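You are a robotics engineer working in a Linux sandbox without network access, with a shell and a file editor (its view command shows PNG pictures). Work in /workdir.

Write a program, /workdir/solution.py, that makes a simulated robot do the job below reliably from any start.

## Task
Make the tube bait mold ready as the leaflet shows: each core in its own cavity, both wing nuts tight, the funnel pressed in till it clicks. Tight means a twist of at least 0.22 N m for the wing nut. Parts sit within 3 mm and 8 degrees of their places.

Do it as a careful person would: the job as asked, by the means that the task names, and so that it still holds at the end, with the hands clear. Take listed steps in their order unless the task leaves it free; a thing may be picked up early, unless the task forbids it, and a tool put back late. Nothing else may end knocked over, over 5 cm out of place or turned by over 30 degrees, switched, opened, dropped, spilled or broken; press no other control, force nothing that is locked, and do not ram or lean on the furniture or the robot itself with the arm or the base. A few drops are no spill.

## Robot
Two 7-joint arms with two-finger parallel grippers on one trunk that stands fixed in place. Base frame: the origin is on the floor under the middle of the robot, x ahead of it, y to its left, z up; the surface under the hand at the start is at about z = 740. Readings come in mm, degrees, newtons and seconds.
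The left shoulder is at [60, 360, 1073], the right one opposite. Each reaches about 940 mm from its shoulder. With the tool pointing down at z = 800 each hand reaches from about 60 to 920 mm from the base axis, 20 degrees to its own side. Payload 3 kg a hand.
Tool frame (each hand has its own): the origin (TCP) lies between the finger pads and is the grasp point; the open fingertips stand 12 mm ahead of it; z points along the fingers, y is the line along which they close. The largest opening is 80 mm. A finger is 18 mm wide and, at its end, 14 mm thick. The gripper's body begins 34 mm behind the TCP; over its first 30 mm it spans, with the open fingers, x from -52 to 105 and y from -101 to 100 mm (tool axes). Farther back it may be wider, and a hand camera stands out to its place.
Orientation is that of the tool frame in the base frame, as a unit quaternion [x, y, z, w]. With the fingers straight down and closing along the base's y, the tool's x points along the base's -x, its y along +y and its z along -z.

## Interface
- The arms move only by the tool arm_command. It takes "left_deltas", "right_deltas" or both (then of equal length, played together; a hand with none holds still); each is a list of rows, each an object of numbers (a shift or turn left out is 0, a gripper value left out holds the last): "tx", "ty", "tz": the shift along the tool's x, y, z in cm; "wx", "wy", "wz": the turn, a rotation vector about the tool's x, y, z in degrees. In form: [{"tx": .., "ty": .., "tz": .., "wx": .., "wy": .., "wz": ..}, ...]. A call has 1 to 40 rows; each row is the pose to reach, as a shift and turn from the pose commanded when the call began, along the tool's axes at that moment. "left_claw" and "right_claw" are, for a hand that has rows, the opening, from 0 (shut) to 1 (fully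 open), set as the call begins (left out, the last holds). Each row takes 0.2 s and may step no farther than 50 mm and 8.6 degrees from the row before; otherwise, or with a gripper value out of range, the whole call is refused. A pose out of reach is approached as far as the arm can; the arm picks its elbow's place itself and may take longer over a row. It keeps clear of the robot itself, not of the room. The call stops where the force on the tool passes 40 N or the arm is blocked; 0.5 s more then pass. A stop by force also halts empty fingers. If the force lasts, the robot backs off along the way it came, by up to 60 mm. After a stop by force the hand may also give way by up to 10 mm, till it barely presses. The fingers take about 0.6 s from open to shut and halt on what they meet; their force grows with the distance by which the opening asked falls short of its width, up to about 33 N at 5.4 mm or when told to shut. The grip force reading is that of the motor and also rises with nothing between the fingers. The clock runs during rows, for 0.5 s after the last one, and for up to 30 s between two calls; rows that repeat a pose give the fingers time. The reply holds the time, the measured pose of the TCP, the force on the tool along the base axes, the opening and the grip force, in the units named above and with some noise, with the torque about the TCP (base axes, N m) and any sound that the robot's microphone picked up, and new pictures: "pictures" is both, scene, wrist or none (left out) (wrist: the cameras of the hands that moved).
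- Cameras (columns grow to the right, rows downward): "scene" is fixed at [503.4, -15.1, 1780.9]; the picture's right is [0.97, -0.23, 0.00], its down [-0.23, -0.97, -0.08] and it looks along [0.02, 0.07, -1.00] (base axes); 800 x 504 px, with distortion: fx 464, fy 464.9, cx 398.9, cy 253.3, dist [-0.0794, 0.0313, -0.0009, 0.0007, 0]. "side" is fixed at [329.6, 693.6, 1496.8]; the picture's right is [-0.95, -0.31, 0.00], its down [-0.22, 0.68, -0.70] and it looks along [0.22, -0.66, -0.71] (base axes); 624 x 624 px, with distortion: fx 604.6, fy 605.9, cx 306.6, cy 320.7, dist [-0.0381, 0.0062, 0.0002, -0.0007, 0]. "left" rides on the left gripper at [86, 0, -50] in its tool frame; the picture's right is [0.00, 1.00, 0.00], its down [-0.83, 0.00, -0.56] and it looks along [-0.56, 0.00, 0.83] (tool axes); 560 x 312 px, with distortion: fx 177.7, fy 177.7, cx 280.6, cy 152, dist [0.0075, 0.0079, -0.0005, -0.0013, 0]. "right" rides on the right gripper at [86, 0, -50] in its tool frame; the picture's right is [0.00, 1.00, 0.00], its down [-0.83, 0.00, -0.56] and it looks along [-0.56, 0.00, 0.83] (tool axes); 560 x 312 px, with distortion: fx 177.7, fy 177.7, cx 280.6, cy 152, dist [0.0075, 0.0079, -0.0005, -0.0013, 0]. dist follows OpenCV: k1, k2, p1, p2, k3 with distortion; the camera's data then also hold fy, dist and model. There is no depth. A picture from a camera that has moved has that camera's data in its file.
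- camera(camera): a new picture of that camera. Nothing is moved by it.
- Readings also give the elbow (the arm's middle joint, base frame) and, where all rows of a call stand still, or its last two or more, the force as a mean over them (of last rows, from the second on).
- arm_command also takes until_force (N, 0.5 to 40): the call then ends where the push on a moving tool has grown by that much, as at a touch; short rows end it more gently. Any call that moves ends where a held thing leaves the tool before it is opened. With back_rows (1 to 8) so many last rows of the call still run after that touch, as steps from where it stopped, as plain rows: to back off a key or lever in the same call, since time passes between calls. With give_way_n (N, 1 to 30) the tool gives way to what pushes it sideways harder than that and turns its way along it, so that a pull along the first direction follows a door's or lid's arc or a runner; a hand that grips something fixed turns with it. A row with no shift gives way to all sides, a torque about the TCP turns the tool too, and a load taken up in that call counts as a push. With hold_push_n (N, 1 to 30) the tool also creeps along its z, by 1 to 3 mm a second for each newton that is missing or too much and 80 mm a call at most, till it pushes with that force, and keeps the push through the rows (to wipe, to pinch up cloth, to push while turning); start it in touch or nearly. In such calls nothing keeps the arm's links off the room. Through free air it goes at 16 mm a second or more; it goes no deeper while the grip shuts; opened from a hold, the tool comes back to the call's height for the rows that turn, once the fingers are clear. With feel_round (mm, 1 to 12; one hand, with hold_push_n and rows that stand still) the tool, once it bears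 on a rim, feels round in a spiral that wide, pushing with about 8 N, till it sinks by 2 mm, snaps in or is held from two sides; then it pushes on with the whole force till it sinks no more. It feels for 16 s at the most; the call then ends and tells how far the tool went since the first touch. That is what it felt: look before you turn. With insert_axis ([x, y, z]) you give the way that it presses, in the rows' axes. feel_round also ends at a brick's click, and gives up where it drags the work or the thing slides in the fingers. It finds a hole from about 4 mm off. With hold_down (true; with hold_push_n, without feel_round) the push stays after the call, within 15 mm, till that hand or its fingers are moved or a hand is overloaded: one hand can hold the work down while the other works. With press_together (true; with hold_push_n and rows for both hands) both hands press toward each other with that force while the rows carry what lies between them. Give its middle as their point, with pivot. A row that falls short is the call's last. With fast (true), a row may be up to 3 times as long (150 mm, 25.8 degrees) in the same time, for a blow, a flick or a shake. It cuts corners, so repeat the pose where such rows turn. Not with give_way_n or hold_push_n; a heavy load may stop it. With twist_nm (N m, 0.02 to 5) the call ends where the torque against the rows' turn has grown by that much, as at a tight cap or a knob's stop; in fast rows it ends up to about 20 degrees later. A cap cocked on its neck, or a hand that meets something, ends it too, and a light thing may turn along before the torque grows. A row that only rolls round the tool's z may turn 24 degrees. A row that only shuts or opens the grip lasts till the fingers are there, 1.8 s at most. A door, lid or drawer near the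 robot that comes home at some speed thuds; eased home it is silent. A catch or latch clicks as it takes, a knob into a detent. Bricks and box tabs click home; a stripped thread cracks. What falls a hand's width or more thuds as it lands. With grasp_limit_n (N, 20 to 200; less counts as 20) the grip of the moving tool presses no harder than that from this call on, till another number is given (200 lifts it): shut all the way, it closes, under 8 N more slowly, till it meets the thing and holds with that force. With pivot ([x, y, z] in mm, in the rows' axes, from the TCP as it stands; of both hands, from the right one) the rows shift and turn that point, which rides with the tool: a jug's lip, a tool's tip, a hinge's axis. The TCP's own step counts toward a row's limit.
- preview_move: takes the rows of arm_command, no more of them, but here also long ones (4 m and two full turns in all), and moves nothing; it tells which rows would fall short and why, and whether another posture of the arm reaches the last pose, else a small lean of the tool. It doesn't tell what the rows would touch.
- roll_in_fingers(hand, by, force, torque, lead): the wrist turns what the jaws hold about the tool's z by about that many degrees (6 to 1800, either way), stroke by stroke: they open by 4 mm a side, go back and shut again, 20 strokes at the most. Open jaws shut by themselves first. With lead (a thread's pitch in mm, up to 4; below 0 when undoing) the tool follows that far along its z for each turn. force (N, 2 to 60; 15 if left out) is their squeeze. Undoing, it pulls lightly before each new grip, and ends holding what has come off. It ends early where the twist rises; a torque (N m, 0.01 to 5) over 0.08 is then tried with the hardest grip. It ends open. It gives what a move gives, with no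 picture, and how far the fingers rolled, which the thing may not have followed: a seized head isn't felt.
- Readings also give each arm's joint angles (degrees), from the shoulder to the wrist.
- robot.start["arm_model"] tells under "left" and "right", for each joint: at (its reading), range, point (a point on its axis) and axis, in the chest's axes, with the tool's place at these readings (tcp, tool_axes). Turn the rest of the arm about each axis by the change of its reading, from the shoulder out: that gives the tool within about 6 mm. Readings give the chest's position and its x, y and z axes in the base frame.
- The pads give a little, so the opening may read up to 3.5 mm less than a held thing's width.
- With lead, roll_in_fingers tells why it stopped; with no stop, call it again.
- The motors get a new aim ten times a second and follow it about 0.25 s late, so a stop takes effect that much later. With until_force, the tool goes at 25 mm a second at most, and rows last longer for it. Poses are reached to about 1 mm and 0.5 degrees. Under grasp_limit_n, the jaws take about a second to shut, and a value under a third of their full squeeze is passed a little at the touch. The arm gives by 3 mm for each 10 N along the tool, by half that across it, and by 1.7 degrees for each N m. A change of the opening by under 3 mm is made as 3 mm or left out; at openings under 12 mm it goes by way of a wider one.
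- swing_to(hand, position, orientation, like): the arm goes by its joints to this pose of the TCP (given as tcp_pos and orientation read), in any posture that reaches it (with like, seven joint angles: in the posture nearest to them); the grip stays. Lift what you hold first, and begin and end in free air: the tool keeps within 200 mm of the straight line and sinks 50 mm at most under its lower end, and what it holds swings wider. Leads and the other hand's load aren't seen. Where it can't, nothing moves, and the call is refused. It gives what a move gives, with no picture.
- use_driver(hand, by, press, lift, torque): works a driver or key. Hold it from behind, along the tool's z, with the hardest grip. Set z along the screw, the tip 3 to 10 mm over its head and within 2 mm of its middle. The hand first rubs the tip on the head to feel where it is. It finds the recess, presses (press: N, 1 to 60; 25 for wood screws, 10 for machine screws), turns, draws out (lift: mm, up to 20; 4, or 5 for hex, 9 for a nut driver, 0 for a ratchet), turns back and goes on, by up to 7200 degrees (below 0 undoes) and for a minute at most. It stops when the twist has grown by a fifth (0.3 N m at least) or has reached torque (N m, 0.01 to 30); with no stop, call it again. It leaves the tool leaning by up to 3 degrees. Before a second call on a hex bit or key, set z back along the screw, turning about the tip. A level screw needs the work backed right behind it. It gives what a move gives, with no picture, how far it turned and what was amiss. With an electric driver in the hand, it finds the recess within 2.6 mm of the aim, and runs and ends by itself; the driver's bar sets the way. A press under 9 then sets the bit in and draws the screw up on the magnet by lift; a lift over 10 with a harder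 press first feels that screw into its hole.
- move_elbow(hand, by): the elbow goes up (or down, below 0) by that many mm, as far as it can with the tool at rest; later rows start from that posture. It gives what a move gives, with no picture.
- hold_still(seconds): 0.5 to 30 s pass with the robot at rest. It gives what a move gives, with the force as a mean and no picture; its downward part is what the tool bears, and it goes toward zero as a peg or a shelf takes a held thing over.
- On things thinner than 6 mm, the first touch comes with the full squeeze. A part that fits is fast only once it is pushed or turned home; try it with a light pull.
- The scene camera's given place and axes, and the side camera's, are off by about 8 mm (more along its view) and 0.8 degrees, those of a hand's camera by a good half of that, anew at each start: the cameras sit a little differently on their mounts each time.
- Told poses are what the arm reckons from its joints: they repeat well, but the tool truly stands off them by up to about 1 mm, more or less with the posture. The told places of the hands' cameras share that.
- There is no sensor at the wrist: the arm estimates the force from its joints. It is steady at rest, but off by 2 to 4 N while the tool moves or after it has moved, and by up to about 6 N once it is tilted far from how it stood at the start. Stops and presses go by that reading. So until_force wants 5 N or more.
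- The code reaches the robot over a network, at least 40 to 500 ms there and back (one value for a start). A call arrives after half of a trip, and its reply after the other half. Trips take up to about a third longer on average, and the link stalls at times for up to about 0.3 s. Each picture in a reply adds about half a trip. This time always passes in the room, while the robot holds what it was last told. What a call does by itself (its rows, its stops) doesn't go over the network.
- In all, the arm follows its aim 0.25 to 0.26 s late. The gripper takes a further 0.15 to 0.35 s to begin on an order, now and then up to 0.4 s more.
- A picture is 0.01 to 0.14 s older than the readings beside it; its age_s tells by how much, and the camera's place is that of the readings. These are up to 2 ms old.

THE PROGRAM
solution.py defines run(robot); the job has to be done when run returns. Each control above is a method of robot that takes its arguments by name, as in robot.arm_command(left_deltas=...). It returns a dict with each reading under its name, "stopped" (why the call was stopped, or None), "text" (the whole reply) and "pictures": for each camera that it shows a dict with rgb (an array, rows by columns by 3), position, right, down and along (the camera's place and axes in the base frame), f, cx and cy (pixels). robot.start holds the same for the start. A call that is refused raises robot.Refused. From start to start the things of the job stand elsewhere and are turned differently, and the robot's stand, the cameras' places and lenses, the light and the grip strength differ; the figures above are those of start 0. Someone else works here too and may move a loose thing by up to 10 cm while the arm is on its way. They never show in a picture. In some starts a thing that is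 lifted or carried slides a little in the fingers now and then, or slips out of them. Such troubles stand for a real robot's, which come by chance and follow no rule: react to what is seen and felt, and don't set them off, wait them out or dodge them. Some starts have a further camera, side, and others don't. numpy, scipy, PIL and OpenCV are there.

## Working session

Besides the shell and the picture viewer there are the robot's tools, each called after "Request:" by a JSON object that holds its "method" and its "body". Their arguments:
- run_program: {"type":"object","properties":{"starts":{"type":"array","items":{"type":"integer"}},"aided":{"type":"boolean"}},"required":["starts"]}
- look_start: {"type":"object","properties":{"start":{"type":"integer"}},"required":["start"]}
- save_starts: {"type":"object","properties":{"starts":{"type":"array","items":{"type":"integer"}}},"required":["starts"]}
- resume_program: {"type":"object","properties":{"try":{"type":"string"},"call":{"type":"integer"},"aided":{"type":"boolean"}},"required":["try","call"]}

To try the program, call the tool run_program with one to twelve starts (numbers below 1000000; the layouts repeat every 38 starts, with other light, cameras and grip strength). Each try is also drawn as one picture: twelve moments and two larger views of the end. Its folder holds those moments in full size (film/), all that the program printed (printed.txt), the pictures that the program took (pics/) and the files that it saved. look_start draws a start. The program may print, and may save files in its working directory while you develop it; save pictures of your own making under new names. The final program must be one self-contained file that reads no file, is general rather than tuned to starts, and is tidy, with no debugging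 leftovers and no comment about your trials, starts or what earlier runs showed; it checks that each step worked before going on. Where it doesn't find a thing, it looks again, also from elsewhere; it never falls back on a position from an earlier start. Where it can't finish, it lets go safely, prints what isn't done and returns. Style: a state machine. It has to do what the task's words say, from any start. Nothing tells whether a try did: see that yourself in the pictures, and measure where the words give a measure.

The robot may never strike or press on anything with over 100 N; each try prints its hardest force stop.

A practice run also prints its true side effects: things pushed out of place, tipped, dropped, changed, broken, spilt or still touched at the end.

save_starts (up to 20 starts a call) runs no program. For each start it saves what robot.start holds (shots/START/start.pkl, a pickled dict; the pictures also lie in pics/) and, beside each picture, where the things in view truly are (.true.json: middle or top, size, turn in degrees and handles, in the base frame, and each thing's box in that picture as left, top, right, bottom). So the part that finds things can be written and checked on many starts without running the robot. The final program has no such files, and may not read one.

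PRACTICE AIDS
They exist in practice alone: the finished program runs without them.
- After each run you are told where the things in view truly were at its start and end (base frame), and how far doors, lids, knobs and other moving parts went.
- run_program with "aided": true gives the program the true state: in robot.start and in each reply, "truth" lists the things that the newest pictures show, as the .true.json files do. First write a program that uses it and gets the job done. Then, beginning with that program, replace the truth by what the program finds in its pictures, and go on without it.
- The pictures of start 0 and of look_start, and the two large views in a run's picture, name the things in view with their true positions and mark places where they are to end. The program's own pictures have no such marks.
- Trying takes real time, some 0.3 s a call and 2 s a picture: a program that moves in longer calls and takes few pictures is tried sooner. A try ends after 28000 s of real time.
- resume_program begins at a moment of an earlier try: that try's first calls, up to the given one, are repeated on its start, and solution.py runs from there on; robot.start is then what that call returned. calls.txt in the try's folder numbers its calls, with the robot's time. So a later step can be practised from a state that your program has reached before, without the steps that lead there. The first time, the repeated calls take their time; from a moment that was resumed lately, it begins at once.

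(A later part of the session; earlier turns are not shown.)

```bash
cd /workdir; cat src/60_room.py src/70_plans.py
```

```text
# ---------------------------------------------------------------- room to move

def spaced(low, high, step):
    return np.linspace(low, high, max(2, math.ceil((high - low) / step) + 1))


def box_faces(lows, highs, step):
    points = grid(*[spaced(low, high, step) for low, high in zip(lows, highs)])
    return points[(np.isclose(points, lows) | np.isclose(points, highs)).any(1)]


def finger_points(narrowest, widest):
    """Points of the space that the fingers sweep between two openings."""
    layers = [grid(spaced(-half, half, 4.5), spaced(narrowest / 2, widest / 2 + thick, 4.5), (z,))
              for z, half, thick in ((12, 9, 14), (5, 9, 15), (-3, 9, 16), (-14, 10, 20), (-26, 11, 25))]
    return np.vstack([layer * (1, side, 1) for layer in layers for side in (1, -1)])


BODY_POINTS = np.vstack([
    grid(spaced(-20, 20, 14), spaced(-101, 101, 14), (-34,)),
    grid((-51, -36, 36, 51), spaced(-101, 101, 14), (-41.5,)),
    grid((-51, 51), spaced(-101, 101, 14), (-56, -72, -100)),
    grid(spaced(63, 87, 12), (-18, -6, 6, 18), (-41.5,)),
    grid((105,), (-18, -6, 6, 18), (-59, -80)),
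])
LEAFLET_STAND = np.array([(x, y, z) for x in (-210, 210) for y, z in ((0, -5), (134, 265), (193, -5))])
LEAFLET_PLANES = ConvexHull(LEAFLET_STAND).equations


class Room:
    """The space that the things on the table leave to a hand, above a least height."""

    def __init__(self, things, least=TABLE):
        self.leaflets = [thing for thing in things if thing.kind is LEAFLET]
        solids = [solid for thing in things if thing.kind is not LEAFLET for solid in thing.solids]
        self.tops = heights(solids).clip(least)
        self.near, self.wide = cv2.dilate(self.tops, disc(2.5)), cv2.dilate(self.tops, disc(10))

    @staticmethod
    def sunk(chart, poses, points):
        placed = carry(poses, points)
        return (look_up(chart, placed) - placed[..., 2]).max(-1)

    def depth(self, poses, narrowest, widest):
        """How far each pose would have to rise for the hand to be clear; below 0 it is clear."""
        return np.maximum(self.sunk(self.near, poses, finger_points(narrowest, widest)) + 0.6,
                          self.sunk(self.wide, poses, BODY_POINTS) + 2.5)

    def leaflet_gap(self, points):
        gaps = [(carry(inverse(thing.pose), points) @ LEAFLET_PLANES[:, :3].T + LEAFLET_PLANES[:, 3]).max(-1)
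                for thing in self.leaflets]
        return np.min(gaps + [np.full(points.shape[:-1], 1000.0)], 0)

    def hand_gap(self, poses, opening, load=np.zeros((0, 3))):
        """The room that a hand and its load have to spare before the leaflet."""
        tips = np.vstack([finger_points(opening, opening)[::3], load])
        return np.minimum(self.leaflet_gap(carry(poses, tips)).min(1),
                          self.leaflet_gap(carry(poses, BODY_POINTS[::2])).min(1) - 7)

    def strain(self, arm, poses, opening, load=np.zeros((0, 3))):
        """The strain of each pose for an arm; infinite out of reach or too near the leaflet."""
        if not len(poses):
            return np.zeros(0)
        strain, joints = arm.chain.solve(poses)
        forearm = joints[:, [4]] + np.array([0, 0.25, 0.5])[:, None] * (joints[:, [3]] - joints[:, [4]])
        links = np.hstack([carry(poses, grid((0,), (0,), (-125, -170, -215, -250))), forearm])
        gap = np.minimum(self.hand_gap(poses, opening, load), self.leaflet_gap(links).min(1) - 69)
        return np.where(gap > 0, strain + np.clip(1 - gap / 23, 0, None), np.inf)

    def route(self, arm, start, goal, opening, held=None):
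        """Poses that lead up, across over everything and down to the goal; None if there is no way."""
        load = np.zeros((0, 3)) if held is None else carry(held.pose, held.kind.skin)
        body = np.vstack([BODY_POINTS, finger_points(arm.opening, arm.opening), finger_points(opening, opening), load])
        step = 30 if held is None else 22
        for pull, upright in (0, 0), (50, 0), (0, 1), (110, 0), (190, 0), (110, 1):
            stops = [pose(end[:3, 3] - np.clip(end[0, 3] - 380, 0, pull) * X,
                          turn(-upright * lean_of(end)) @ end[:3, :3]) for end in (start, goal)]
            stops = [start] + stops + [goal]
            across = np.array([start] + [where for a, b in zip(stops, stops[1:]) if not np.allclose(a, b)
                                         for where in arm.between(a, b, step)])
            lift = self.sunk(np.maximum(self.wide, TABLE + 40), across, body) + (9 if held else 16)
            across[:, 2, 3] = np.maximum(across[:, 2, 3], (across[:, 2, 3] + lift).max())
            climb, descent = line_to(start, across[0], 14), line_to(across[-1], goal, 12)
            if np.isfinite(self.strain(arm, across[min(2, len(across) - 1):], opening, load[::4])).all():
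                return climb + list(across) + [across[-1]] + descent
        return None

    def viewpoints(self, arm, target, distance, best_pitch):
        """Tool poses from which the camera has a target in plain view, and how awkward each one is."""
        yaw, pitch, below, farther = grid(range(-180, 180, 20), (-35, -17, 0, 18), (0, 0.25), (1, 1.3, 1.7)).T
        axes, mount = tool_axes(yaw, pitch), arm.camera.mount
        rays = unit(mount[:3, 2] + below[:, None] * mount[:3, 1]) * (distance * farther)[:, None]
        poses = pose(target - (axes @ (mount[:3, 3] + rays)[..., None])[..., 0], axes)
        sight = target + unit(spot(poses, mount[:3, 3]) - target)[:, None] * np.arange(30, distance, 4)[:, None]
        hidden = (look_up(self.tops, sight) > sight[..., 2]).any(1) | (self.leaflet_gap(sight) < 3).any(1)
        strain = np.full(len(poses), np.inf)
        clear = self.depth(poses, WIDE, WIDE) < -10
        strain[clear] = self.strain(arm, poses[clear], WIDE)
        return poses, strain + 3 * hidden + below + 3 * (farther - 1) + np.abs(pitch - best_pitch) / 30


# ---------------------------------------------------------------- plans

BACK_OFF = 35.0
LET_FALL = 5.0
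MOVE_COST = 1.5
POOR_COST = 6.5
SURE_LEAN = 47.5


@dataclass
class Plan:
    """One move of a thing: by which arm and grasp, from which tool pose, to which pose of the thing."""
    arm: Arm
    grasp: Grasp
    pick: np.ndarray
    cost: float
    goal: np.ndarray = None
    seats: bool = False


def awkwardness(room, arm, poses, grasps, limit=400):
    """How awkward each tool pose is with its grasp; infinite where it cannot be taken."""
    lean, slant = np.linalg.norm(lean_of(poses), axis=1), np.abs(poses[:, 2, 1])
    possible = (lean < 53) & (slant < 0.34) & (arm.chain.stretch(poses) < FULL_STRETCH)
    cost = np.where(possible, (lean / 45) ** 2 + 2 * slant, np.inf)
    widths = np.array([grasp.width for grasp in grasps])
    for width in np.unique(widths):
        same = np.flatnonzero((widths == width) & np.isfinite(cost))
        for rows in (same[first:first + 500] for first in range(0, len(same), 500)):
            clear = (room.depth(poses[rows], width, width + GAPE) < 0) & (room.hand_gap(poses[rows], width + GAPE) > 0)
            cost[rows] += np.where(clear, 0.5 * (room.depth(poses[rows], width, width + GAPE + 12) > 0), np.inf)
    cost += [grasp.cost for grasp in grasps]
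    rows = np.flatnonzero(np.isfinite(cost))
    rows = np.random.default_rng(0).permutation(rows)
    rows = rows[np.argsort(cost[rows] // 1.0, kind='stable')]
    cost[rows[limit:]] = np.inf
    rows = rows[:limit]
    for width in np.unique(widths[rows]):
        same = rows[widths[rows] == width]
        cost[same] += room.strain(arm, poses[same], width + GAPE)
        same = same[np.isfinite(cost[same])]
        cost[same] += 0.3 * room.strain(arm, raised(poses[same], BACK_OFF + 10), width + GAPE)
    return cost


def easiest(room, arm, places, grasps):
    """For each grasp: the cost of the easiest of the places, and that place."""
    poses = places[:, None] @ np.array([grasp.tool for grasp in grasps])
    cost = awkwardness(room, arm, poses.reshape(-1, 4, 4), grasps * len(places)).reshape(len(places), -1)
    return cost.min(0), places[cost.argmin(0)]


def lies_flat(kind, where):
    """A lying nut rocks on its hub, so that a wing tip may be as low as the table."""
    return kind is NUT and abs(where[2, 2]) < 0.5


def levelled(kind, where):
    """A lying nut is grasped as if its wings lay level."""
    if not lies_flat(kind, where):
        return where
    return where @ pose(axes=turn(-np.degrees(np.arctan(where[2, 0] / where[2, 1])) * Z))


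def set_down_poses(kind, goals, tools):
    """The goals tipped a little toward an upright hand, no farther than the thing falls back by itself."""
    lean = lean_of(goals @ tools)
    ease = np.clip(np.linalg.norm(lean, axis=-1, keepdims=True) - 30, 0, kind.settles)
    tipped = pose(goals[..., :3, 3], turn(-unit(lean) * ease) @ goals[..., :3, :3])
    tipped[..., 2, 3] += (carry(goals, kind.shape.corners)[..., 2].min(-1)
                          - carry(tipped, kind.shape.corners)[..., 2].min(-1))
    return tipped


class Planner:
    """Finds the next move that brings a thing to its seat, by way of the table where one move will not do."""

    def __init__(self, kind, arms, room, area, seat, rng):
        self.kind, self.arms, self.room, self.area, self.rng = kind, arms, room, area, rng
        self.seats = seat @ (spins(24) if kind is NUT else kind.twins)

    def plan(self, where, favourite=None, jitter=0.0, fewest=0, patient=True):
        """The cheapest next move. It keeps to the favourite arm if it can; jitter varies the choice of grasp.

        fewest moves have to come before the seating one; if patient, one more is made where that is easier.
        """
        def bias(arm):
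            return self.rng.uniform(0, jitter) + 1.2 * (favourite not in (None, arm))

        found = []
        for moves in range(fewest, 4):
            if not found or patient and moves == found[0][0] + 1 and found[0][1].cost > MOVE_COST * moves:
                found += [(moves, plan) for plan in self.search(levelled(self.kind, where), moves, bias)[:1]]
        if found:
            return min((plan for _, plan in found), key=lambda plan: plan.cost)
        return self.shift(where, self.picks(where[None], self.kind.loose_grasps(where), bias))

    def shift(self, where, picks):
        """The easiest way to put it in a roomy place, lying as it did."""
        foot = carry(where, self.kind.shape.corners)[:, 2].min()
        shifts = self.stopovers(picks, [pose(np.append(-self.kind.centre(where)[:2], -foot)) @ where])
        return next(filter(self.passable, sorted(shifts, key=lambda plan: plan.cost)), None)

    def search(self, where, moves, bias=lambda arm: 0):
        """The best first moves after which the thing is seated in so many more, costed with those."""
        kind = self.kind
        picks = self.picks(where @ kind.twins, [grasp for grasp in kind.grasps if moves or grasp.seats], bias)
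        if not moves:
            plans = sorted(self.seatings(picks), key=lambda plan: plan.cost)
            return list(itertools.islice(filter(self.passable, plans[:12]), 1))
        attitudes = [kind.resting(rest, 0, 0, 0, 0) for rest in kind.rests if rest.moves == moves - 1]
        plans = sorted(self.stopovers(picks, attitudes, LET_FALL * (moves > 1)), key=lambda plan: plan.cost)
        plans = plans[:(12, 16, 4)[moves - 1]]
        whole = (replace(plan, cost=plan.cost + MOVE_COST + after.cost)
                 for plan in filter(self.passable, plans) for after in self.search(plan.goal, moves - 1)[:1])
        return sorted(itertools.islice(whole, 4 - moves), key=lambda plan: plan.cost)

    def passable(self, plan):
        """Whether the arm finds its way to the thing, and on with it."""
        put = raised(plan.goal @ plan.grasp.tool, BACK_OFF / 2)
        held = Thing(self.kind, inverse(plan.grasp.tool))
        return (self.room.route(plan.arm, plan.pick, put, plan.grasp.width, held)
                and self.room.route(plan.arm, plan.arm.park, raised(plan.pick, BACK_OFF), plan.grasp.width + GAPE))

    def picks(self, places, grasps, bias):
        found = []
        for arm in self.arms if grasps else ():
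            costs, chosen = easiest(self.room, arm, places, grasps)
            tools = chosen @ np.array([grasp.tool for grasp in grasps])
            costs += np.linalg.norm(lean_of(tools), axis=1) > SURE_LEAN
            found += [Plan(arm, grasp, tool, cost + bias(arm))
                      for grasp, tool, cost in zip(grasps, tools, costs) if np.isfinite(cost)]
        return found

    def seatings(self, picks):
        for arm in self.arms:
            own = [pick for pick in picks if pick.arm is arm]
            if own:
                costs, goals = easiest(self.room, arm, self.seats, [pick.grasp for pick in own])
                yield from (replace(pick, goal=goal, seats=True, cost=pick.cost + cost)
                            for pick, cost, goal in zip(own, costs, goals) if np.isfinite(cost))

    def free_places(self, origin):
        """Roomy places on the table, near the seat, the arms and where the thing comes from."""
        places = grid(*[np.arange(0, size, 5) for size in CHART_SIZE]) * CELL + CHART_CORNER
        bare = cv2.distanceTransform((self.room.tops <= TABLE).astype(np.uint8), cv2.DIST_L2, 5) * CELL
        inland = cv2.distanceTransform(self.area, cv2.DIST_L2, 5) * CELL
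        gap = np.minimum(look_up(bare, places), self.room.leaflet_gap(np.insert(places, 2, TABLE + 60, 1)) - 20)
        gap = np.minimum(gap, look_up(inland, places) * 1.5 - 40) - self.kind.radius
        reach = np.max([np.linalg.norm(places - arm.chain.shoulder[:2], axis=1) for arm in self.arms], 0)
        merit = np.minimum(gap, 100) - 0.12 * np.linalg.norm(places - origin[:2], axis=1)
        merit -= 0.3 * np.clip(reach - 720, 0, None) + 0.1 * np.linalg.norm(places - self.seats[0, :2, 3], axis=1)
        merit = np.where(gap > 12, merit + self.rng.uniform(0, 8, len(merit)), -np.inf)
        for _ in range(5):
            place = places[merit.argmax()]
            if np.isfinite(merit.max()):
                yield place
            merit[np.linalg.norm(places - place, axis=1) < 90] = -np.inf

    def stopovers(self, picks, attitudes, fall=0):
        """For each roomy place, arm and attitude: the easiest ways to put the thing there, or let it fall so far."""
        if not picks:
            return
        for rank, place in enumerate(self.free_places(picks[0].pick[:3, 3])):
            for arm, attitude in itertools.product(self.arms, attitudes):
                own = [pick for pick in picks if pick.arm is arm]
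                if not own:
                    continue
                goals = np.repeat(pose(np.append(place, TABLE)) @ spins(12) @ attitude, len(own), 0)
                plans = own * 12
                tools = np.array([plan.grasp.tool for plan in plans])
                eased = set_down_poses(self.kind, goals, tools)
                costs = awkwardness(self.room, arm, raised(eased @ tools, fall), [plan.grasp for plan in plans], 200)
                costs += [plan.cost for plan in plans]
                costs += 0.25 * rank + angle_between(eased[:, :3, 2], goals[:, :3, 2]) / 20
                by_yaw = costs.reshape(12, -1)
                for row in sorted((third + by_yaw[third:third + 4].min(1).argmin() for third in (0, 4, 8))):
                    best = row * len(own) + by_yaw[row].argmin()
                    if np.isfinite(costs[best]):
                        yield replace(plans[best], goal=goals[best], cost=costs[best])
```

```bash
cd /workdir; sed -n 1,330p src/80_job.py
```

```text
# ---------------------------------------------------------------- the job

THREAD = 7.0
TIGHT = 0.45
SETBACKS = 12


class Setback(Exception):
    """A step did not turn out as it should."""


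def require(condition, otherwise):
    if not condition:
        raise Setback(otherwise)


@dataclass(eq=False)
class Task:
    """A thing to be put in. seat is in the mold's frame; from rim above it on, the thing is in its hole."""
    name: str
    kind: Kind
    seat: np.ndarray
    rim: float
    sitting: Thing = None
    fastened: bool = False
    moves: int = 0
    setbacks: int = 0

    @property
    def done(self):
        return self.sitting is not None and (self.fastened or self.kind not in (NUT, FUNNEL))

    @cached_property
    def showing(self):
        """Its kind, cut down to what sticks out of the mold."""
        return self.kind if self.kind in (LID, NUT) else replace(self.kind, shape=self.kind.shape.above(self.rim))

    def sighted(self, mold, views):
        """The thing as the views show it in its seat, or None if they do not."""
        kind, seat = self.showing, mold @ self.seat
        guesses = seat[None]
        if kind is NUT:
            guesses = np.vstack([raised(seat, -depth) @ spins(24)[:12] for depth in (0, THREAD / 2, THREAD)])
        guess = max(guesses, key=lambda where: judge(kind, where, views).score)
        seen = judge(kind, refine(kind.shape, guess, views, (1, 1, 1.5, 2, 2, 5), pose(kind.centre(guess))), views)
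        off, tilt = np.linalg.norm(seen.centre - kind.centre(guess)), angle_between(seen.pose[:3, 2], Z)
        if self.kind is PIN and shows_through(seen, MOLD.shape, mold, views) > 0.45:
            return None
        return seen if seen.quality > kind.plain and off < 2.5 and tilt < (1.5 if kind is LID else 8) else None


def leaflet_steps():
    tasks = [Task(kind.name, kind, pose((*pocket, PLATE - 8)), 8) for kind, pocket in zip(CORES, POCKETS)]
    orders = 'first', 'second'
    tasks += [Task(f'{order} dowel pin', PIN, pose((*hole, PLATE - 11)), 11) for order, hole in zip(orders, DOWELS)]
    tasks += [Task(LID.name, LID, pose(PLATE * Z), 28)]
    tasks += [Task(f'{order} wing nut', NUT, pose((*stud, LID_TOP + THREAD)), 5) for order, stud in zip(orders, STUDS)]
    return tasks + [Task(FUNNEL.name, FUNNEL, pose((*SPRUE, LID_TOP - 9)), 9)]


class State(Enum):
    EXPLORE = auto()
    SURVEY = auto()
    CALIBRATE = auto()
    FIND = auto()
    CHOOSE = auto()
    INSPECT = auto()
    PICK = auto()
    CARRY = auto()
    SET_DOWN = auto()
    SEAT = auto()
    CHECK = auto()
    TIGHTEN = auto()
    PRESS = auto()
    REVIEW = auto()
    RECOVER = auto()
    LEAVE = auto()
    END = auto()


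class Job:
    """The state machine. Each state is the method of its name, which returns the next state or raises Setback."""

    def __init__(self, robot):
        self.robot, self.rng = robot, np.random.default_rng(0)
        self.arms = [Arm(robot, 'left'), Arm(robot, 'right')]
        self.tasks = leaflet_steps()
        self.task = self.tasks[0]
        self.area = self.leaflet = self.mold = self.rack = None
        self.views, self.loose, self.doubted = [], [], []
        self.thing = self.plan = self.held = self.lost_at = None
        self.reviewed = False

    def run(self):
        state = State.EXPLORE
        while state is not State.END:
            try:
                state = getattr(self, state.name.lower())()
            except (Setback, self.robot.Refused) as setback:
                print(f'{self.task.name}: {setback}')
                self.task.setbacks += 1
                state = State.RECOVER if self.task.setbacks < SETBACKS + 4 else State.END
        undone = [task.name for task in self.tasks if not task.done]
        print(f'Not done: {", ".join(undone)}.' if undone else 'The mold is ready.')

    # ------------------------------------------------------------ what is known

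    @property
    def unrest(self):
        """How much to vary the ways of looking and grasping: the more, the more has gone wrong."""
        return min(self.task.setbacks, 3)

    def sticking_out(self):
        """The things that sit in the mold and are not part of its shape."""
        return [task.sitting for task in self.tasks
                if task.sitting and (self.mold.kind is MOLD or task.kind in (NUT, FUNNEL))]

    def things(self, *without):
        things = [self.leaflet, self.mold, self.rack] + self.loose + self.sticking_out()
        return [thing for thing in things if thing and thing not in without]

    def room(self, *without):
        lid_astray = self.task.kind is LID and self.lost_at is not None
        return Room(self.things(*without), TABLE + 105 * lid_astray)

    def floor(self, without=None):
        """A chart of the flat tops on which a thing may lie."""
        slabs = [thing for thing in self.things(without) if thing.kind in (LID, RACK)]
        return heights(self.mold.solids[:2] + [thing.solids[0] for thing in slabs])

    def within(self, reach):
        """The chart's cells on the table that lie so near to a shoulder."""
        places = chart_places()
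        nearest = np.min([np.linalg.norm(places - arm.chain.shoulder[:2], axis=2) for arm in self.arms], 0)
        return self.area * (nearest < reach)

    def planner(self, *without):
        task = next(task for task in [self.task] + self.tasks if task.kind is self.thing.kind)
        room = self.room(self.thing, *without)
        return Planner(task.kind, self.arms, room, self.area, self.mold.pose @ task.seat, self.rng)

    def replan(self, favourite=None):
        """Plans the next move of the thing in view. Nothing is seated before its turn."""
        early = self.thing.kind is not self.task.kind or self.task.kind is LID and not self.reviewed
        self.plan = self.planner().plan(self.thing.pose, favourite, 0.7 * self.unrest, int(early), not self.task.moves)

    def hindrance(self):
        """A loose thing that had better be moved first, as it leaves no way or only a poor one to take this one."""
        if self.plan and not (self.plan.grasp.loose and self.plan.cost > POOR_COST):
            return None
        for other in sorted(self.loose, key=lambda other: math.dist(other.centre, self.thing.centre))[1:4]:
            if math.dist(other.centre, self.thing.centre) < 140 + other.kind.radius:
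                plan = self.planner(other).plan(self.thing.pose)
                if plan and not (self.plan and plan.grasp.loose and plan.cost > self.plan.cost - 1.5):
                    return other
        return None

    def doubt(self, condition, otherwise):
        """As require; a match at this place then counts for less in later searches."""
        if not condition:
            self.doubted.append(self.thing)
        require(condition, otherwise)

    def sight_mold(self, views, before=()):
        """The mold's pose as the arm in use sees it in these views, past the solids before it."""
        hidden = list(before) + [solid for thing in self.sticking_out() for solid in thing.solids]
        return refine(self.mold.kind.shape, self.arm.mold, [view.without(hidden) for view in views],
                      (0.7, 0.7, 0.5, 0.1, 0.1, 0.2), reaches=(3, 2, 2))

    def sight_pin(self, close):
        """The loose pin in close views. In the hand's shadow it may hardly show; then the survey's count, too."""
        pin, floor = self.thing, self.floor(self.thing)
        views = [view.besides(self.things(pin)) for view in close + best_views(self.views, pin.centre, 3)]
        seen = locate_again(pin, floor, views[:len(close)])
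        if seen.quality < SURE:
            seen = max(seen, locate_again(pin, floor, views), key=lambda match: match.quality)
        return seen

    def holding(self):
        if self.held is None:
            return False
        grasp = self.plan.grasp
        return self.arm.opening > 3 if grasp.loose else abs(self.arm.opening + 0.6 - grasp.width) < 2.5

    # ------------------------------------------------------------ getting about

    def use(self, arm):
        """Gets the other arm out of this one's way."""
        if arm is not self.arm:
            self.park()
            self.arm = arm

    def nearest_arm(self, thing):
        return min(self.arms, key=lambda arm: math.dist(arm.chain.shoulder, thing.centre))

    def park(self):
        self.travel(self.arm.park)
        if self.arm.swivel > 8:
            self.arm.swing_to_park()

    def travel(self, goal, opening=WIDE):
        arm = self.arm
        if arm.swivel > 80 and self.held is None and goal is not arm.park:
            self.park()
        if arm.swivel > 25:
            arm.raise_elbow()
        if self.held is None:
            route = self.room().route(arm, arm.pose, goal, opening)
        else:
            route = self.room(self.thing).route(arm, arm.pose, goal, arm.opening, Thing(self.thing.kind, self.held))
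        require(route, 'there is no way for the arm')
        if self.held is None and abs(arm.opening - opening) > 3:
            arm.grip(opening)
        arrived = arm.follow(route)
        require(self.held is None or self.holding(), 'it has slipped')
        require(arrived, 'the arm did not get there')

    def let_go(self, opening):
        """Opens the fingers and rises till they could open fully."""
        arm = self.arm
        arm.grip(min(opening, WIDE))
        self.held = None
        height = max(BACK_OFF, self.room().depth(arm.pose[None], 0, WIDE)[0] + 8)
        require(arm.slide(backed_off(arm.pose, height), 6), 'the hand did not come clear')

    def look_round(self, target, distance, count, pitch=0, yaw=None):
        """Views of a target from so many different sides."""
        arm, room, views = self.arm, self.room(), []
        poses, costs = room.viewpoints(arm, target, distance, pitch)
        yaws = arm.chain.yaw_of(poses)
        costs += self.rng.uniform(0, 0.3 * self.unrest, len(costs))
        for _ in range(count):
            turning = np.abs(yaws - arm.chain.yaw_of(arm.pose)) / 250 if yaw is None else np.abs(yaws - yaw) / 60
            order = np.argsort(costs + turning)[:8]
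            best = next((k for k in order if np.isfinite(costs[k]) and room.route(arm, arm.pose, poses[k], WIDE)), None)
            if best is not None:
                self.travel(poses[best])
                views.append(arm.look())
                costs += 4 * np.clip(1 - np.abs(wrap(yaws - yaws[best])) / 80, 0, None)
        return views

    def look_at_mold(self, count):
        views = self.look_round(spot(self.mold.pose, PLATE * Z), 145, count)
        require(views, 'the mold is out of reach')
        return views

    def look_again(self):
        """Views from just where the arm took its first ones, in which what has come since stands out."""
        arm, room, views = self.arm, self.room(), []
        for first in arm.first_views:
            if room.depth(first.tool[None], WIDE, WIDE) < -5 and room.route(arm, arm.pose, first.tool, WIDE):
                self.travel(first.tool)
                views.append(arm.look())
                views[-1].earlier = first
        return views

    # ------------------------------------------------------------ states: finding

    def explore(self):
        """Looks over the table from high up for its extent and for the leaflet, which the arms have to avoid."""
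        views = []
        self.use(self.arms[1])
        for arm in self.arms:
            self.use(arm)
            ahead, own = 60 * (self.task.setbacks % 3), []
            for inward, yaw in (0, -30), (210, -10), (420, 0):
                place = arm.park[:3, 3] + (ahead + 40, -inward * arm.outward, 0)
                self.travel(pose(place, tool_axes(yaw * arm.outward)))
                own.append(arm.look())
            arm.camera.learn_table(own)
            views += own
        mosaic = Mosaic(views, TABLE + 8)
        self.area = table_area(mosaic)
        require(self.area.any(), 'the table is not in sight')
        leaflet = find_leaflet(mosaic, self.area)
        require(leaflet.quality > CLEAR, 'the leaflet is not in sight')
        self.leaflet = leaflet
        return State.SURVEY

    def survey(self):
        """Takes pictures of all the table within reach, each time from somewhat other places.

        A pin is hard to tell from the mold, so every other search for one repeats the first pictures.
        """
        places = chart_places()[self.within(900) > 0]
        xs, ys = (spaced(low + 100, high - 100, 250) for low, high in zip(places.min(0), places.max(0)))
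        targets = grid(xs, ys, (TABLE,))
        targets[:, :2] += self.rng.uniform(-20, 20, (len(targets), 2)) * self.unrest
        targets = targets[self.room().leaflet_gap(targets) > 0]
        middle, self.views = np.clip(np.median(targets[:, 1]), -100, 100), []
        repeat = self.task.kind is PIN and self.task.setbacks % 2
        for arm in sorted(self.arms, key=lambda arm: arm is not self.arm):
            self.use(arm)
            own = [target for target in targets if (target[1] > middle) == (arm.outward > 0)]
            if repeat:
                views = self.look_again()
            else:
                views = [view for target in own for view in self.look_round(target, 280, 1, 18, 0)]
            if arm.mold is None:
                require(views, 'the table is out of reach')
                arm.camera.learn_mount(views)
            self.views += views
        if any(arm.mold is None for arm in self.arms):
            return State.CALIBRATE
        if not repeat:
            self.use(self.nearest_arm(self.mold))
            self.views += self.look_at_mold(3)
        return State.FIND

    def calibrate(self):
        """Finds the mold, and with it how each hand's camera really sits."""
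        mosaic = Mosaic(self.views, TABLE + 8)
        self.area = table_area(mosaic)
        mold = find_slab(MOLD, mosaic, self.area, [self.leaflet])
        require(mold.quality > FAINT, 'the mold is not in sight')
        self.mold = mold
        for arm in sorted(self.arms, key=lambda arm: arm is not self.arm):
            self.use(arm)
            close = self.look_at_mold(4)
            where = locate_resting(self.mold, TABLE, close).pose
            where[2, 3] = TABLE
            views = close + [view for view in self.views if view.camera is arm.camera]
            where = refine(MOLD.shape, where, views, (5, 5, 0.02, 0.2, 0.2, 2), None, (6, 4, 3, 2, 2), [arm.camera])
            require(judge(MOLD, where, close).quality > CLEAR, 'the mold is not where it seemed to be')
            arm.mold = self.mold.pose = where
            self.views += close
        self.leaflet.pose = refine(LEAFLET.shape, self.leaflet.pose, self.views, (8, 8, 1, 0.1, 0.1, 2))
```

```bash
cd /workdir; sed -n 330,620p src/80_job.py
```

```text
        self.leaflet.pose = refine(LEAFLET.shape, self.leaflet.pose, self.views, (8, 8, 1, 0.1, 0.1, 2))
        return State.FIND

    def find(self):
        """Finds the loose things in the survey's pictures."""
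        fixed = [self.leaflet, self.mold]
        close = best_views([view for view in self.views if view.camera is self.arm.camera], self.mold.centre, 3)
        for task in self.tasks:
            if task.moves and not task.sitting:
                self.note_seated(task, task.sighted(self.sight_mold(close), close))
        wanted = [task.kind for task in self.tasks if not task.sitting]
        mosaic = Mosaic(self.views, TABLE + 8)
        rack = find_slab(RACK, mosaic, self.area, fixed)
        self.rack = rack if rack.quality > CLEAR else self.rack
        lids = [find_lid(mosaic, self.area, fixed + [self.rack] * bool(self.rack))] if LID in wanted else []
        self.loose = [lid for lid in lids if lid.quality > FAINT]
        floor = self.floor()
        area = cv2.erode(self.within(960), disc(8)) * (heights([carry(self.leaflet.pose, LEAFLET_STAND)]) <= TABLE)
        del mosaic
        mosaic = Mosaic(self.views, floor + 9)
        for kind in filter(wanted.count, CORES + [FUNNEL, NUT, PIN]):
            known = self.things(self.mold, self.rack) if kind in CORES else self.things()
            count = wanted.count(kind) + (14 if kind is PIN else 3)
            matches = list(find_parts(kind, count, mosaic, area, floor, known))
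            for match in sorted(matches, key=self.likelihood, reverse=True):
                same = [other for other in self.loose if other.kind is kind]
                if (match.quality > FAINT and len(same) < wanted.count(kind)
                        and all(math.dist(other.centre, match.centre) > 12 for other in same)):
                    self.loose.append(match)
        if self.task.sitting or any(thing.kind is self.task.kind for thing in self.loose):
            self.lost_at = None
        early = [thing for thing in self.loose if thing.kind in CORES + [PIN]]
        for arm in self.arms:
            arm.first_views = arm.first_views or [view.wiped(early) for view in self.views if view.camera is arm.camera]
        return State.CHOOSE

    def likelihood(self, match):
        """A match counts for less where one has proved false, and far from where the thing was lost."""
        doubts = sum(other.kind is match.kind and math.dist(other.centre, match.centre) < 12 for other in self.doubted)
        away = 0 if self.lost_at is None else min(math.dist(match.centre, self.lost_at), 300)
        return match.quality - 0.15 * doubts - away / 2000

    def choose(self):
        """Takes up the first step of the leaflet that is not done, and plans its next move."""
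        task = next((task for task in self.tasks if not task.done), None)
        if task is None:
            return State.LEAVE if self.reviewed else State.REVIEW
        self.task = task
        if task.sitting:
            return State.TIGHTEN if task.kind is NUT else State.PRESS
        seat = spot(self.mold.pose, task.seat[:3, 3])
        things = [thing for thing in self.loose if thing.kind is task.kind]
        require(things, 'it is not in sight')
        if self.thing not in things:
            self.thing = min(things, key=lambda thing: math.dist(thing.centre, seat) - 1000 * min(thing.quality, SURE))
        if task.kind is LID and not self.reviewed and self.thing.centre[2] < TABLE + 12:
            return State.REVIEW
        self.replan()
        hindrance = self.hindrance()
        if hindrance:
            self.thing = hindrance
            self.replan()
        return State.INSPECT

    def inspect(self):
        """Looks at the thing from close by with the arm that is to take it, and plans with what that shows."""
        thing = self.thing
        self.use(self.plan.arm if self.plan else self.nearest_arm(thing))
        views = self.look_round(thing.centre, 125 + thing.kind.radius / 2, 2 + (self.task.setbacks > 1))
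        self.doubt(views, 'there is no place to look at it from')
        seen = self.sight_pin(views) if thing.kind is PIN else locate_again(thing, self.floor(thing), views)
        self.doubt(seen.quality > CLEAR, 'it is not where it was seen')
        thing.pose = seen.pose
        self.replan(self.arm)
        self.doubt(self.plan, 'there is no way to take it')
        return State.PICK if self.plan.arm is self.arm else State.INSPECT

    # ------------------------------------------------------------ states: handling

    def pick(self):
        """Makes sure from just above that the thing is still there, and takes it."""
        arm, thing, grasp = self.arm, self.thing, self.plan.grasp
        self.task.moves += 1
        require(self.task.moves < 7 + 3 * self.task.setbacks, 'it has been moved often and is no nearer to its seat')
        self.travel(backed_off(self.plan.pick, BACK_OFF), grasp.width + GAPE)
        views = [arm.look()]
        seen = refine(thing.kind.shape, thing.pose, views, (1, 1, 0.3, 0.3, 0.3, 1.5), pose(thing.centre))
        least = ABSENT if thing.kind is PIN else FAINT
        self.doubt(judge(thing.kind, seen, views).quality > least, 'it is no longer where it was')
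        pick = seen @ inverse(thing.pose) @ self.plan.pick
        arm.lower(backed_off(pick, np.append(np.arange(BACK_OFF - 3, 7, -2.5), np.linspace(6, 0, 5))), 8)
        require(arm.pose[2, 3] - pick[2, 3] < 2.5, 'the fingers met something on their way down')
        skims_table = carry(pick, finger_points(0, 0))[:, 2].min() < TABLE + 2.2
        if skims_table or lies_flat(thing.kind, seen) and not grasp.loose:
            arm.lower(backed_off(arm.pose, -np.arange(0.7, 6, 0.7)), 5)
        arm.grip(0)
        self.held = inverse(arm.pose) @ pick @ inverse(grasp.tool)
        self.held[1, 3] = inverse(grasp.tool)[1, 3]
        self.doubt(self.holding(), 'the fingers did not get hold of it as planned')
        return State.CARRY

    def carry(self):
        """Brings the thing over its seat, or over the place where it is to be put down."""
        plan, grasp = self.plan, inverse(self.held)
        if plan.seats:
            self.travel(raised(self.arm.mold @ inverse(self.mold.pose) @ plan.goal @ grasp, self.task.rim + 9))
        else:
            self.travel(raised(set_down_poses(self.thing.kind, plan.goal, grasp) @ grasp, 16))
        return State.SEAT if plan.seats else State.SET_DOWN

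    def set_down(self):
        """Lowers the thing onto the table, to take it again in a better way."""
        self.arm.lower(raised(self.arm.pose, -np.arange(1.25, 21, 1.25)), 6)
        self.thing.pose = self.plan.goal
        self.let_go(self.arm.opening + GAPE)
        return State.CHOOSE if self.task.setbacks < SETBACKS else State.LEAVE

    def seat(self):
        """Lines the held thing up with its hole by sight, lowers it, and feels it in if it bears on the rim."""
        arm, task = self.arm, self.task
        for each in self.arms:
            each.clicked = False
        for spiral in (3,) if task.kind is LID else (3, 5):
            view = arm.look()
            require(self.holding(), 'it has slipped')
            held = locate_held(task.kind, view.tool @ self.held, view)
            self.held = inverse(view.tool) @ held.pose
            goal = self.sight_mold([view], held.solids) @ inverse(self.mold.pose) @ self.plan.goal @ inverse(self.held)
            arm.slide(raised(goal, task.rim + 7), 3)
            arm.lower(raised(goal, np.arange(task.rim + 6, -4, -1.25)), 8)
            if arm.pose[2, 3] - goal[2, 3] > 1.5 and self.holding():
                arm.feel_in(spiral, 14)
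            require(self.holding(), 'it has slipped')
            if arm.pose[2, 3] - goal[2, 3] < min(task.rim - 2, 4):
                self.let_go(arm.opening + GAPE)
                return State.CHECK
            arm.slide(raised(arm.pose, goal[2, 3] + task.rim + 9 - arm.pose[2, 3]), 3)
        raise Setback('it does not go in')

    def sight_seated(self):
        """The thing in its seat, as seen from where the hand is or else from two sides."""
        seen = self.task.sighted(self.arm.mold, [self.arm.look()])
        if not seen:
            views = self.look_round(spot(self.mold.pose, self.task.seat[:3, 3] + 15 * Z), 130, 2)
            seen = self.task.sighted(self.arm.mold, views)
        return seen

    def check(self):
        """Looks whether the thing sits in its place."""
        seen = self.sight_seated()
        require(seen, 'it does not sit in its place')
        self.loose.remove(self.thing)
        self.note_seated(self.task, seen)
        return State.CHOOSE

    def note_seated(self, task, seen):
        task.sitting = seen
        if seen and seen.kind is LID:
            self.mold.kind, self.reviewed = CLOSED_MOLD, False

    def tighten(self):
        """Runs the wing nut down by half turns, holding it by its hub, till it is tight."""
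        task, opening = self.task, 50
        hub = task.seat[:3, 3] + (18 - THREAD) * Z
        room, place = self.room(task.sitting), spot(self.mold.pose, hub)
        self.use(min(self.arms, key=lambda arm: (arm is not self.arm) + room.strain(
            arm, pose(place, tool_axes(arm.chain.middle_yaw(place) + np.arange(-90, 91, 30))), opening).max()))
        arm = self.arm
        last = arm.chain.middle_yaw(place) - 85
        first = last + 15 + (heading(task.sitting.pose) - last - 15) % 180
        self.travel(pose(place + BACK_OFF * Z, tool_axes(first)), opening)
        views = [arm.look()]
        mold = self.sight_mold(views)
        task.sitting = task.sighted(mold, views)
        require(task.sitting, 'it is not on its stud')
        place, first = spot(mold, hub), first + wrap(2 * (heading(task.sitting.pose) - first)) / 2
        arm.slide(pose(place + BACK_OFF * Z, tool_axes(first)), 3)
        arm.lower(raised(pose(place, tool_axes(first)), np.linspace(BACK_OFF, 0, 16)), 8)
        require(arm.pose[2, 3] - place[2] < 2.5, 'the fingers met something on their way down')
        for _ in range(20):
            self.grip_hub()
            if not arm.roll(last, 8, 1.6, twist_nm=0.4) and self.draw_tight(opening):
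                self.let_go(opening)
                task.sitting = self.sight_seated()
                require(task.sitting, 'it is not on its stud')
                task.fastened = True
                return State.CHOOSE
            arm.grip(opening)
            yaw = arm.chain.yaw_of(arm.pose)
            if yaw < last + 20:
                arm.slide(pose(place + 5 * Z, arm.pose[:3, :3]), 7)
                require(arm.roll(yaw + 180, 18), 'the fingers met something')
            arm.slide(pose(place, tool_axes(arm.chain.yaw_of(arm.pose))), 3)
        raise Setback('it does not get tight')

    def grip_hub(self):
        self.arm.grip(0)
        require(11.5 < self.arm.opening < 20, 'the fingers did not get hold of its hub')

    def draw_tight(self, opening):
        """Turns the nut on in small steps; whether it then bears the full twist at rest."""
        arm = self.arm
        arm.grip(opening)
        slack = arm.twist()
        self.grip_hub()
        for _ in range(10):
            arm.roll(arm.chain.yaw_of(arm.pose) - 6, 6)
            if arm.twist() - slack > TIGHT:
                return True
        return False

    def press(self):
        """Presses the funnel down with the shut fingertips till it clicks."""
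        arm, task = self.arm, self.task
        mouth = task.seat[:3, 3] + FUNNEL.shape.corners[:, 2].max() * Z
        yaw, pitch = grid(range(-180, 180, 15), (-20, -10, 0, 10, 20)).T
        poses = pose(spot(arm.mold, mouth), tool_axes(yaw, pitch)) @ pose(np.outer(9 * np.sign(pitch), X) - 12 * Z)
        grasps = [Grasp(pose(), 0, abs(lean) / 10) for lean in pitch]
        costs = awkwardness(self.room(task.sitting), arm, poses, grasps)
        costs += np.abs(arm.chain.yaw_of(poses) - arm.chain.yaw_of(arm.pose)) / 250
        require(np.isfinite(costs.min()), 'its mouth is out of reach')
        touch = poses[costs.argmin()]
        self.travel(raised(touch, 12), 0)
        for force in (28, 33, 38):
            arm.slide(raised(touch, 4), 3)
            arm.lower(raised(touch, np.arange(3, -24, -0.8)), force)
            if any(arm.clicked for arm in self.arms):
                break
        self.let_go(0)
        require(any(arm.clicked for arm in self.arms), 'it does not click')
        task.fastened = True
        return State.CHOOSE

    def review(self):
        """Before the mold is closed, and at the end: looks whether all still sits in its place."""
        views = self.look_at_mold(2)
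        mold = self.sight_mold(views)
        for task in [task for task in self.tasks if task.sitting in self.sticking_out()]:
            seen = task.sighted(mold, views) or task.sighted(mold, self.look_round(task.sitting.centre, 130, 2))
            task.sitting = seen
            if not seen or task.kind is NUT and seen.pose[2, 3] > (mold @ task.seat)[2, 3] - THREAD / 2:
                task.fastened = False
                raise Setback(f'the {task.name} is not in its place')
        self.reviewed = True
        return State.CHOOSE

    # ------------------------------------------------------------ states: trouble and the end

    def recover(self):
        """Puts down what is still held and gets clear; then looks at everything anew, or gives up."""
        arm, self.reviewed = self.arm, False
        if self.held is not None:
            arm.grip(0)
        if self.held is not None and arm.opening > 3 and arm.pose[2, 3] > self.plan.pick[2, 3] + 8:
            plan = replace(self.plan, seats=False)
            self.plan = self.planner().shift(plan.pick @ inverse(plan.grasp.tool), [plan])
            if self.plan:
                self.plan.grasp = replace(plan.grasp, loose=True)
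                return State.CARRY
            self.plan = plan
            arm.lower(raised(arm.pose, -np.arange(1.5, 120, 1.5)), 6)
        try:
            dropped = self.held is not None
            self.let_go(arm.opening + GAPE * (arm.read('grasp_force') > 5))
            if dropped:
                self.lost_at = arm.pose[:3, 3]
            self.park()
        except Setback:
            require(arm.slide(raised(arm.pose, max(TABLE + 140 - arm.pose[2, 3], 0)), 8), 'the hand is stuck')
            arm.swing_to_park()
        if self.task.setbacks >= SETBACKS:
            return State.LEAVE
        return State.SURVEY if self.leaflet else State.EXPLORE

    def leave(self):
        """Takes the hands clear of the work."""
        self.park()
        return State.END


def run(robot):
    Job(robot).run()
```

```bash
cd /workdir; cat dev/t30.py dev/t31.py dev/build.sh dev/gym.sh; cat dev/gym2.py; cat dev/runlib.py
```

```text
exec(open('/workdir/dev/runlib.py').read())
import types
def state(run,upto,nutpose=None):
    V,F=load_run('/workdir/runs/'+run)
    s=pickle.load(open('/workdir/shots/20/start.pkl','rb')); arms=[Arm(types.SimpleNamespace(start=s),h) for h in('left','right')]
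    T=fit_things(F,upto,('leaflet','rack','lower half'))
    loose=[Thing(KINDS[e['kind']],e['pose'],e['q']) for e in F if e['fit']=='found' and max(e['views'])<upto and e['kind'] in('wing nut','funnel')]
    M=T['lower half']; area=np.zeros(CHART_SIZE,np.uint8); a=cell_of(M.pose[:2,3]+(-240,-520)); b=cell_of(M.pose[:2,3]+(450,480)); area[a[0]:b[0],a[1]:b[1]]=1
    return V,F,arms,T,loose,area
if __name__=='__main__':
    V,F,arms,T,loose,area=state('032_start134',70)
    print({k:(t.centre,heading(t.pose)) for k,t in T.items()},[(t.kind.name,t.centre) for t in loose])
    nut=max((t for t in loose if t.kind is NUT),key=lambda t:t.centre[0]); where=nut.pose
    print('axis',where[:3,2],'wing',where[:3,0])
    G=NUT.loose_grasps(where); P=where@np.array([g.tool for g in G])
    d=np.round(np.degrees(np.arctan2(P[:,1,1],P[:,0,1]))).astype(int)%360; lean=np.round(np.degrees(np.arcsin(-P[:,2,0])))
    others=[t for t in loose if t is not nut]
    closed=Thing(CLOSED_MOLD,T['lower half'].pose)
    for name,things in (('all',[closed,T['leaflet'],T['rack']]+others),('nofunnel',[closed,T['leaflet'],T['rack']]),('open mold',[T['lower half'],T['leaflet'],T['rack']]),('leaflet',[T['leaflet']]),('none',[])):
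        room=Room(things)
        for arm in arms:
            c=awkwardness(room,arm,P,G,4000); o=[]
            for k in sorted(set(d[np.isfinite(c)])):
                i=np.flatnonzero(d==k); i=i[c[i].argmin()]; o.append('%d:%.1f(g%.1f w%d p%d)'%(k,c[i],G[i].cost,G[i].width,lean[i]))
            print(name,arm.side,' '.join(o))
exec(open('/workdir/dev/runlib.py').read())
import types,re
s=pickle.load(open('/workdir/shots/20/start.pkl','rb')); arms={h[0]:Arm(types.SimpleNamespace(start=s),h) for h in('left','right')}
def rows(run):
    L=open(run+'/out.txt').read().split('\n'); mold=None; closed=False
    for l in L:
        m=re.match(r'   cal \w+ \[(.*?)\]',l)
        if m: mold=np.array(m.group(1).split(),float)
        if 'sighted yes' in l and 'upper half' in l: closed=True
        m=re.match(r"      c(\d+) (\w) .*?\[([-\d., ]+)\] F .* q \[([-\d ]+)\]",l)
        if m and mold is not None:
            yield int(m.group(1)),m.group(2),np.array(m.group(3).split(','),float),np.array(m.group(4).split(),float),mold,closed,'leant' in l and 'stopped' in l
def joints(h,tcp,q):
    tool,P,A=arms[h].chain.forward(q[None]); return P[0]+tcp-tool[0,:3,3],A[0],tool[0]
if __name__=='__main__':
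  print(arms['r'].chain.points)
  for run in ('032_start134','032_start172'):
    for c,h,tcp,q,mold,closed,hit in rows('/workdir/runs/'+run):
        if hit or (run,c) in(('032_start134',958),('032_start134',262),('032_start172',238)):
            P,A,tool=joints(h,tcp,q); knob=mold+(0,0,74); f=unit(P[4]-P[3]); d=knob-P[4]
            print(c,hit,'wrist',P[4].round(),P[5].round(),P[6].round(),'knob: dist %.0f along forearm %.0f along q6 axis %.0f radial %.0f'%(np.linalg.norm(d),d@f,d@A[5],np.linalg.norm(d-(d@A[5])*A[5])),'q5',q[4], 'ax6z %.2f'%A[5][2])
cd /workdir
if [ "$1" = final ]; then cat src/[0-9]*.py > solution.py
elif [ -n "$1" ]; then { cat src/[0-9]*.py dev/spy.py; echo "SEED = ${2:-0}; CHANCE = $1"; cat dev/inject.py; } > solution.py
else cat src/[0-9]*.py dev/spy.py > solution.py; fi; python3 -m py_compile solution.py && wc solution.py; rm -rf __pycache__
cd /workdir; { cat src/[0-9]*.py dev/spy.py; echo "SEED = ${2:-0}; ORDER = $1"; cat dev/gym.py; } > solution.py; python3 -m py_compile solution.py && wc solution.py; rm -rf __pycache__
# dev only: loose grasps at a given lean, from directions all round
def _loose_choose(self):
    if 'cycle' not in _S:
        _S['cycle'] = 0; _S['_rng'] = np.random.default_rng(int(self.robot.start['left_tcp_pos'][0] * 10) + SEED)
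    _S['cycle'] += 1
    if _S['cycle'] > CYCLES or time.time() - _t0 > 2400: return State.LEAVE
    name = NAMES[int(_S['_rng'].integers(len(NAMES)))]
    self.tasks.sort(key=lambda t: t.name != name); self.task = self.tasks[0]; self.task.moves = 1; self.task.setbacks = 0
    things = [t for t in self.loose if t.kind is self.task.kind]
    require(things, 'not in sight')
    self.thing = min(things, key=lambda t: math.dist(t.centre[:2], (520, 0)))
    _S['dir'] = _S['_rng'].uniform(0, 180)
    self.replan()
    return State.INSPECT
def _loose_replan(self, favourite=None):
    P = self.planner(); where = self.thing.pose; G = self.thing.kind.loose_grasps(where)
    T = where @ np.array([g.tool for g in G]); lean = np.linalg.norm(lean_of(T), axis=1)
    rel = np.degrees(np.arctan2(T[:, 1, 1], T[:, 0, 1])) - heading(where)
    ok = (lean > LEAN) & (np.abs(wrap(2 * (rel - _S['dir'])) / 2) < 16)
    G = [g for g, k in zip(G, ok) if k]
    self.plan = P.shift(where, P.picks(where[None], G, lambda arm: 1.2 * (favourite not in (None, arm))))
    if self.plan is None: _S['dir'] += 60; return _old_replan(self, favourite)
    p = self.plan
    log('   plan', p.arm.side, 'cost %.1f' % p.cost, 'loose w', p.grasp.width, 'gcost %.1f' % p.grasp.cost, 'dir %.0f' % ((np.degrees(np.arctan2(p.pick[1, 1], p.pick[0, 1])) - heading(where)) % 180), 'lean %.0f' % np.linalg.norm(lean_of(p.pick)), 'low %.1f' % (carry(p.pick, finger_points(0, 0))[:, 2].min() - TABLE), 'tilt %.0f' % angle_between(where[:3, 2], Z))
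_old_replan = Job.replan; Job.replan = _loose_replan; Job.choose = _loose_choose
exec(open('/workdir/dev/lib.py').read())
KINDS={k.name:k for k in CORES+[PIN,LID,NUT,FUNNEL,MOLD,CLOSED_MOLD,RACK,LEAFLET]}
def load_run(path):
    import os
    fs=sorted((f for f in glob.glob(path+'/pics/*.png') if '/000_' not in f),key=lambda f:int(os.path.basename(f).split('_')[0]))
    V={};F=[];f=open(path+'/pics.pkl','rb')
    while True:
        try: e=pickle.load(f)
        except Exception: break
        if 'fit' in e: F.append(e); continue
        p=dict(e['pic']); p['rgb']=cv2.imread(fs[e['n']])[...,::-1].copy() if p['rgb'] is None else cv2.imdecode(p['rgb'],1)
        c=Camera.__new__(Camera); c.told_mount=e['told']; c.mount_error=e['err']; c.table_tint=e['tint']
        v=View(p,c,e['tool'],e['opening']); v.truth=e['truth']; v.e=e; v.n=e['n']; V[e['n']]=v
    last={}
    for v in V.values(): last[v.e['side']]=v.camera
    for v in V.values(): v.camera=last[v.e['side']]
    return V,F
def crop(v,point,r=30,sc=5,items=()):
    im=draw(v,items,sc,crop=False) if items else cv2.resize(v.picture['rgb'],None,fx=sc,fy=sc,interpolation=cv2.INTER_CUBIC)
    p=np.round(v.project(np.array(point,float))).astype(int); im=np.pad(im,((r*sc,r*sc),(r*sc,r*sc),(0,0)))
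    p=np.clip(p,0,(559,311)); return im[p[1]*sc:(p[1]+2*r)*sc,p[0]*sc:(p[0]+2*r)*sc]
def tile(ims,cols,name='a'):
    h=max(i.shape[0] for i in ims); w=max(i.shape[1] for i in ims); rows=-(-len(ims)//cols)
    S=np.zeros((rows*h,cols*w,3),np.uint8)
    for k,i in enumerate(ims): S[k//cols*h:k//cols*h+i.shape[0],k%cols*w:k%cols*w+i.shape[1]]=i
    cv2.imwrite('/workdir/view/%s.png'%name,S[...,::-1])
def surveys(V,F):
    """lists of views that each FIND used"""
    out=[];cur=[];prev=None
    for n in sorted(V):
        s=V[n].e['state']
        if s in('survey','calibrate'):
            cur.append(V[n])
        elif cur: out.append(cur);cur=[]
    if cur: out.append(cur)
    return out
def fit_things(F,upto,names):
    T={}
    for e in F:
        if max(e['views'] or [0])>upto: break
        if e['kind'] in names and e['fit'] in('leaflet','slab','judge'): T[e['kind']]=Thing(KINDS[e['kind']],e['pose'],e['q'])
    return T
```

Request:
{"method": "look_start", "body": {"start": 20}}

```text
clock: 0.0
left_tcp_pos: [548.1, 126.7, 1011.4]
left_orientation: [0.001, 1.0, -0.001, 0.001]
left_wrist_force: [0.0, 0.0, 0.0]
left_wrist_torque: [0.0, 0.0, 0.0]
left_grip_width: 80.0
left_grasp_force: 0.1
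left_joint angles: [20.4, 2.7, 5.2, 124.6, -0.3, 52.7, 25.7]
left_elbow: [147.9, 319.0, 1385.1]
right_tcp_pos: [507.7, -413.9, 1046.2]
right_orientation: [0.0, 1.0, 0.0, 0.0]
right_wrist_force: [0.0, 0.0, 0.0]
right_wrist_torque: [0.0, 0.0, 0.0]
right_grip_width: 80.0
right_grasp_force: 0.1
right_joint angles: [-7.4, -14.9, 0.5, 138.9, 0.2, 56.0, -7.0]
right_elbow: [58.0, -358.9, 1400.1]
chest position: [0.1, -0.2, 1072.8]
chest axes: [[1.0, 0.0, 0.0], [0.0, 1.0, 0.0], [0.0, 0.0, 1.0]]
pictures: runs/033_start20/pics/000_scene.png, runs/033_start20/pics/000_right.png, runs/033_start20/pics/000_left.png, runs/033_start20/pics/000_side.png
```

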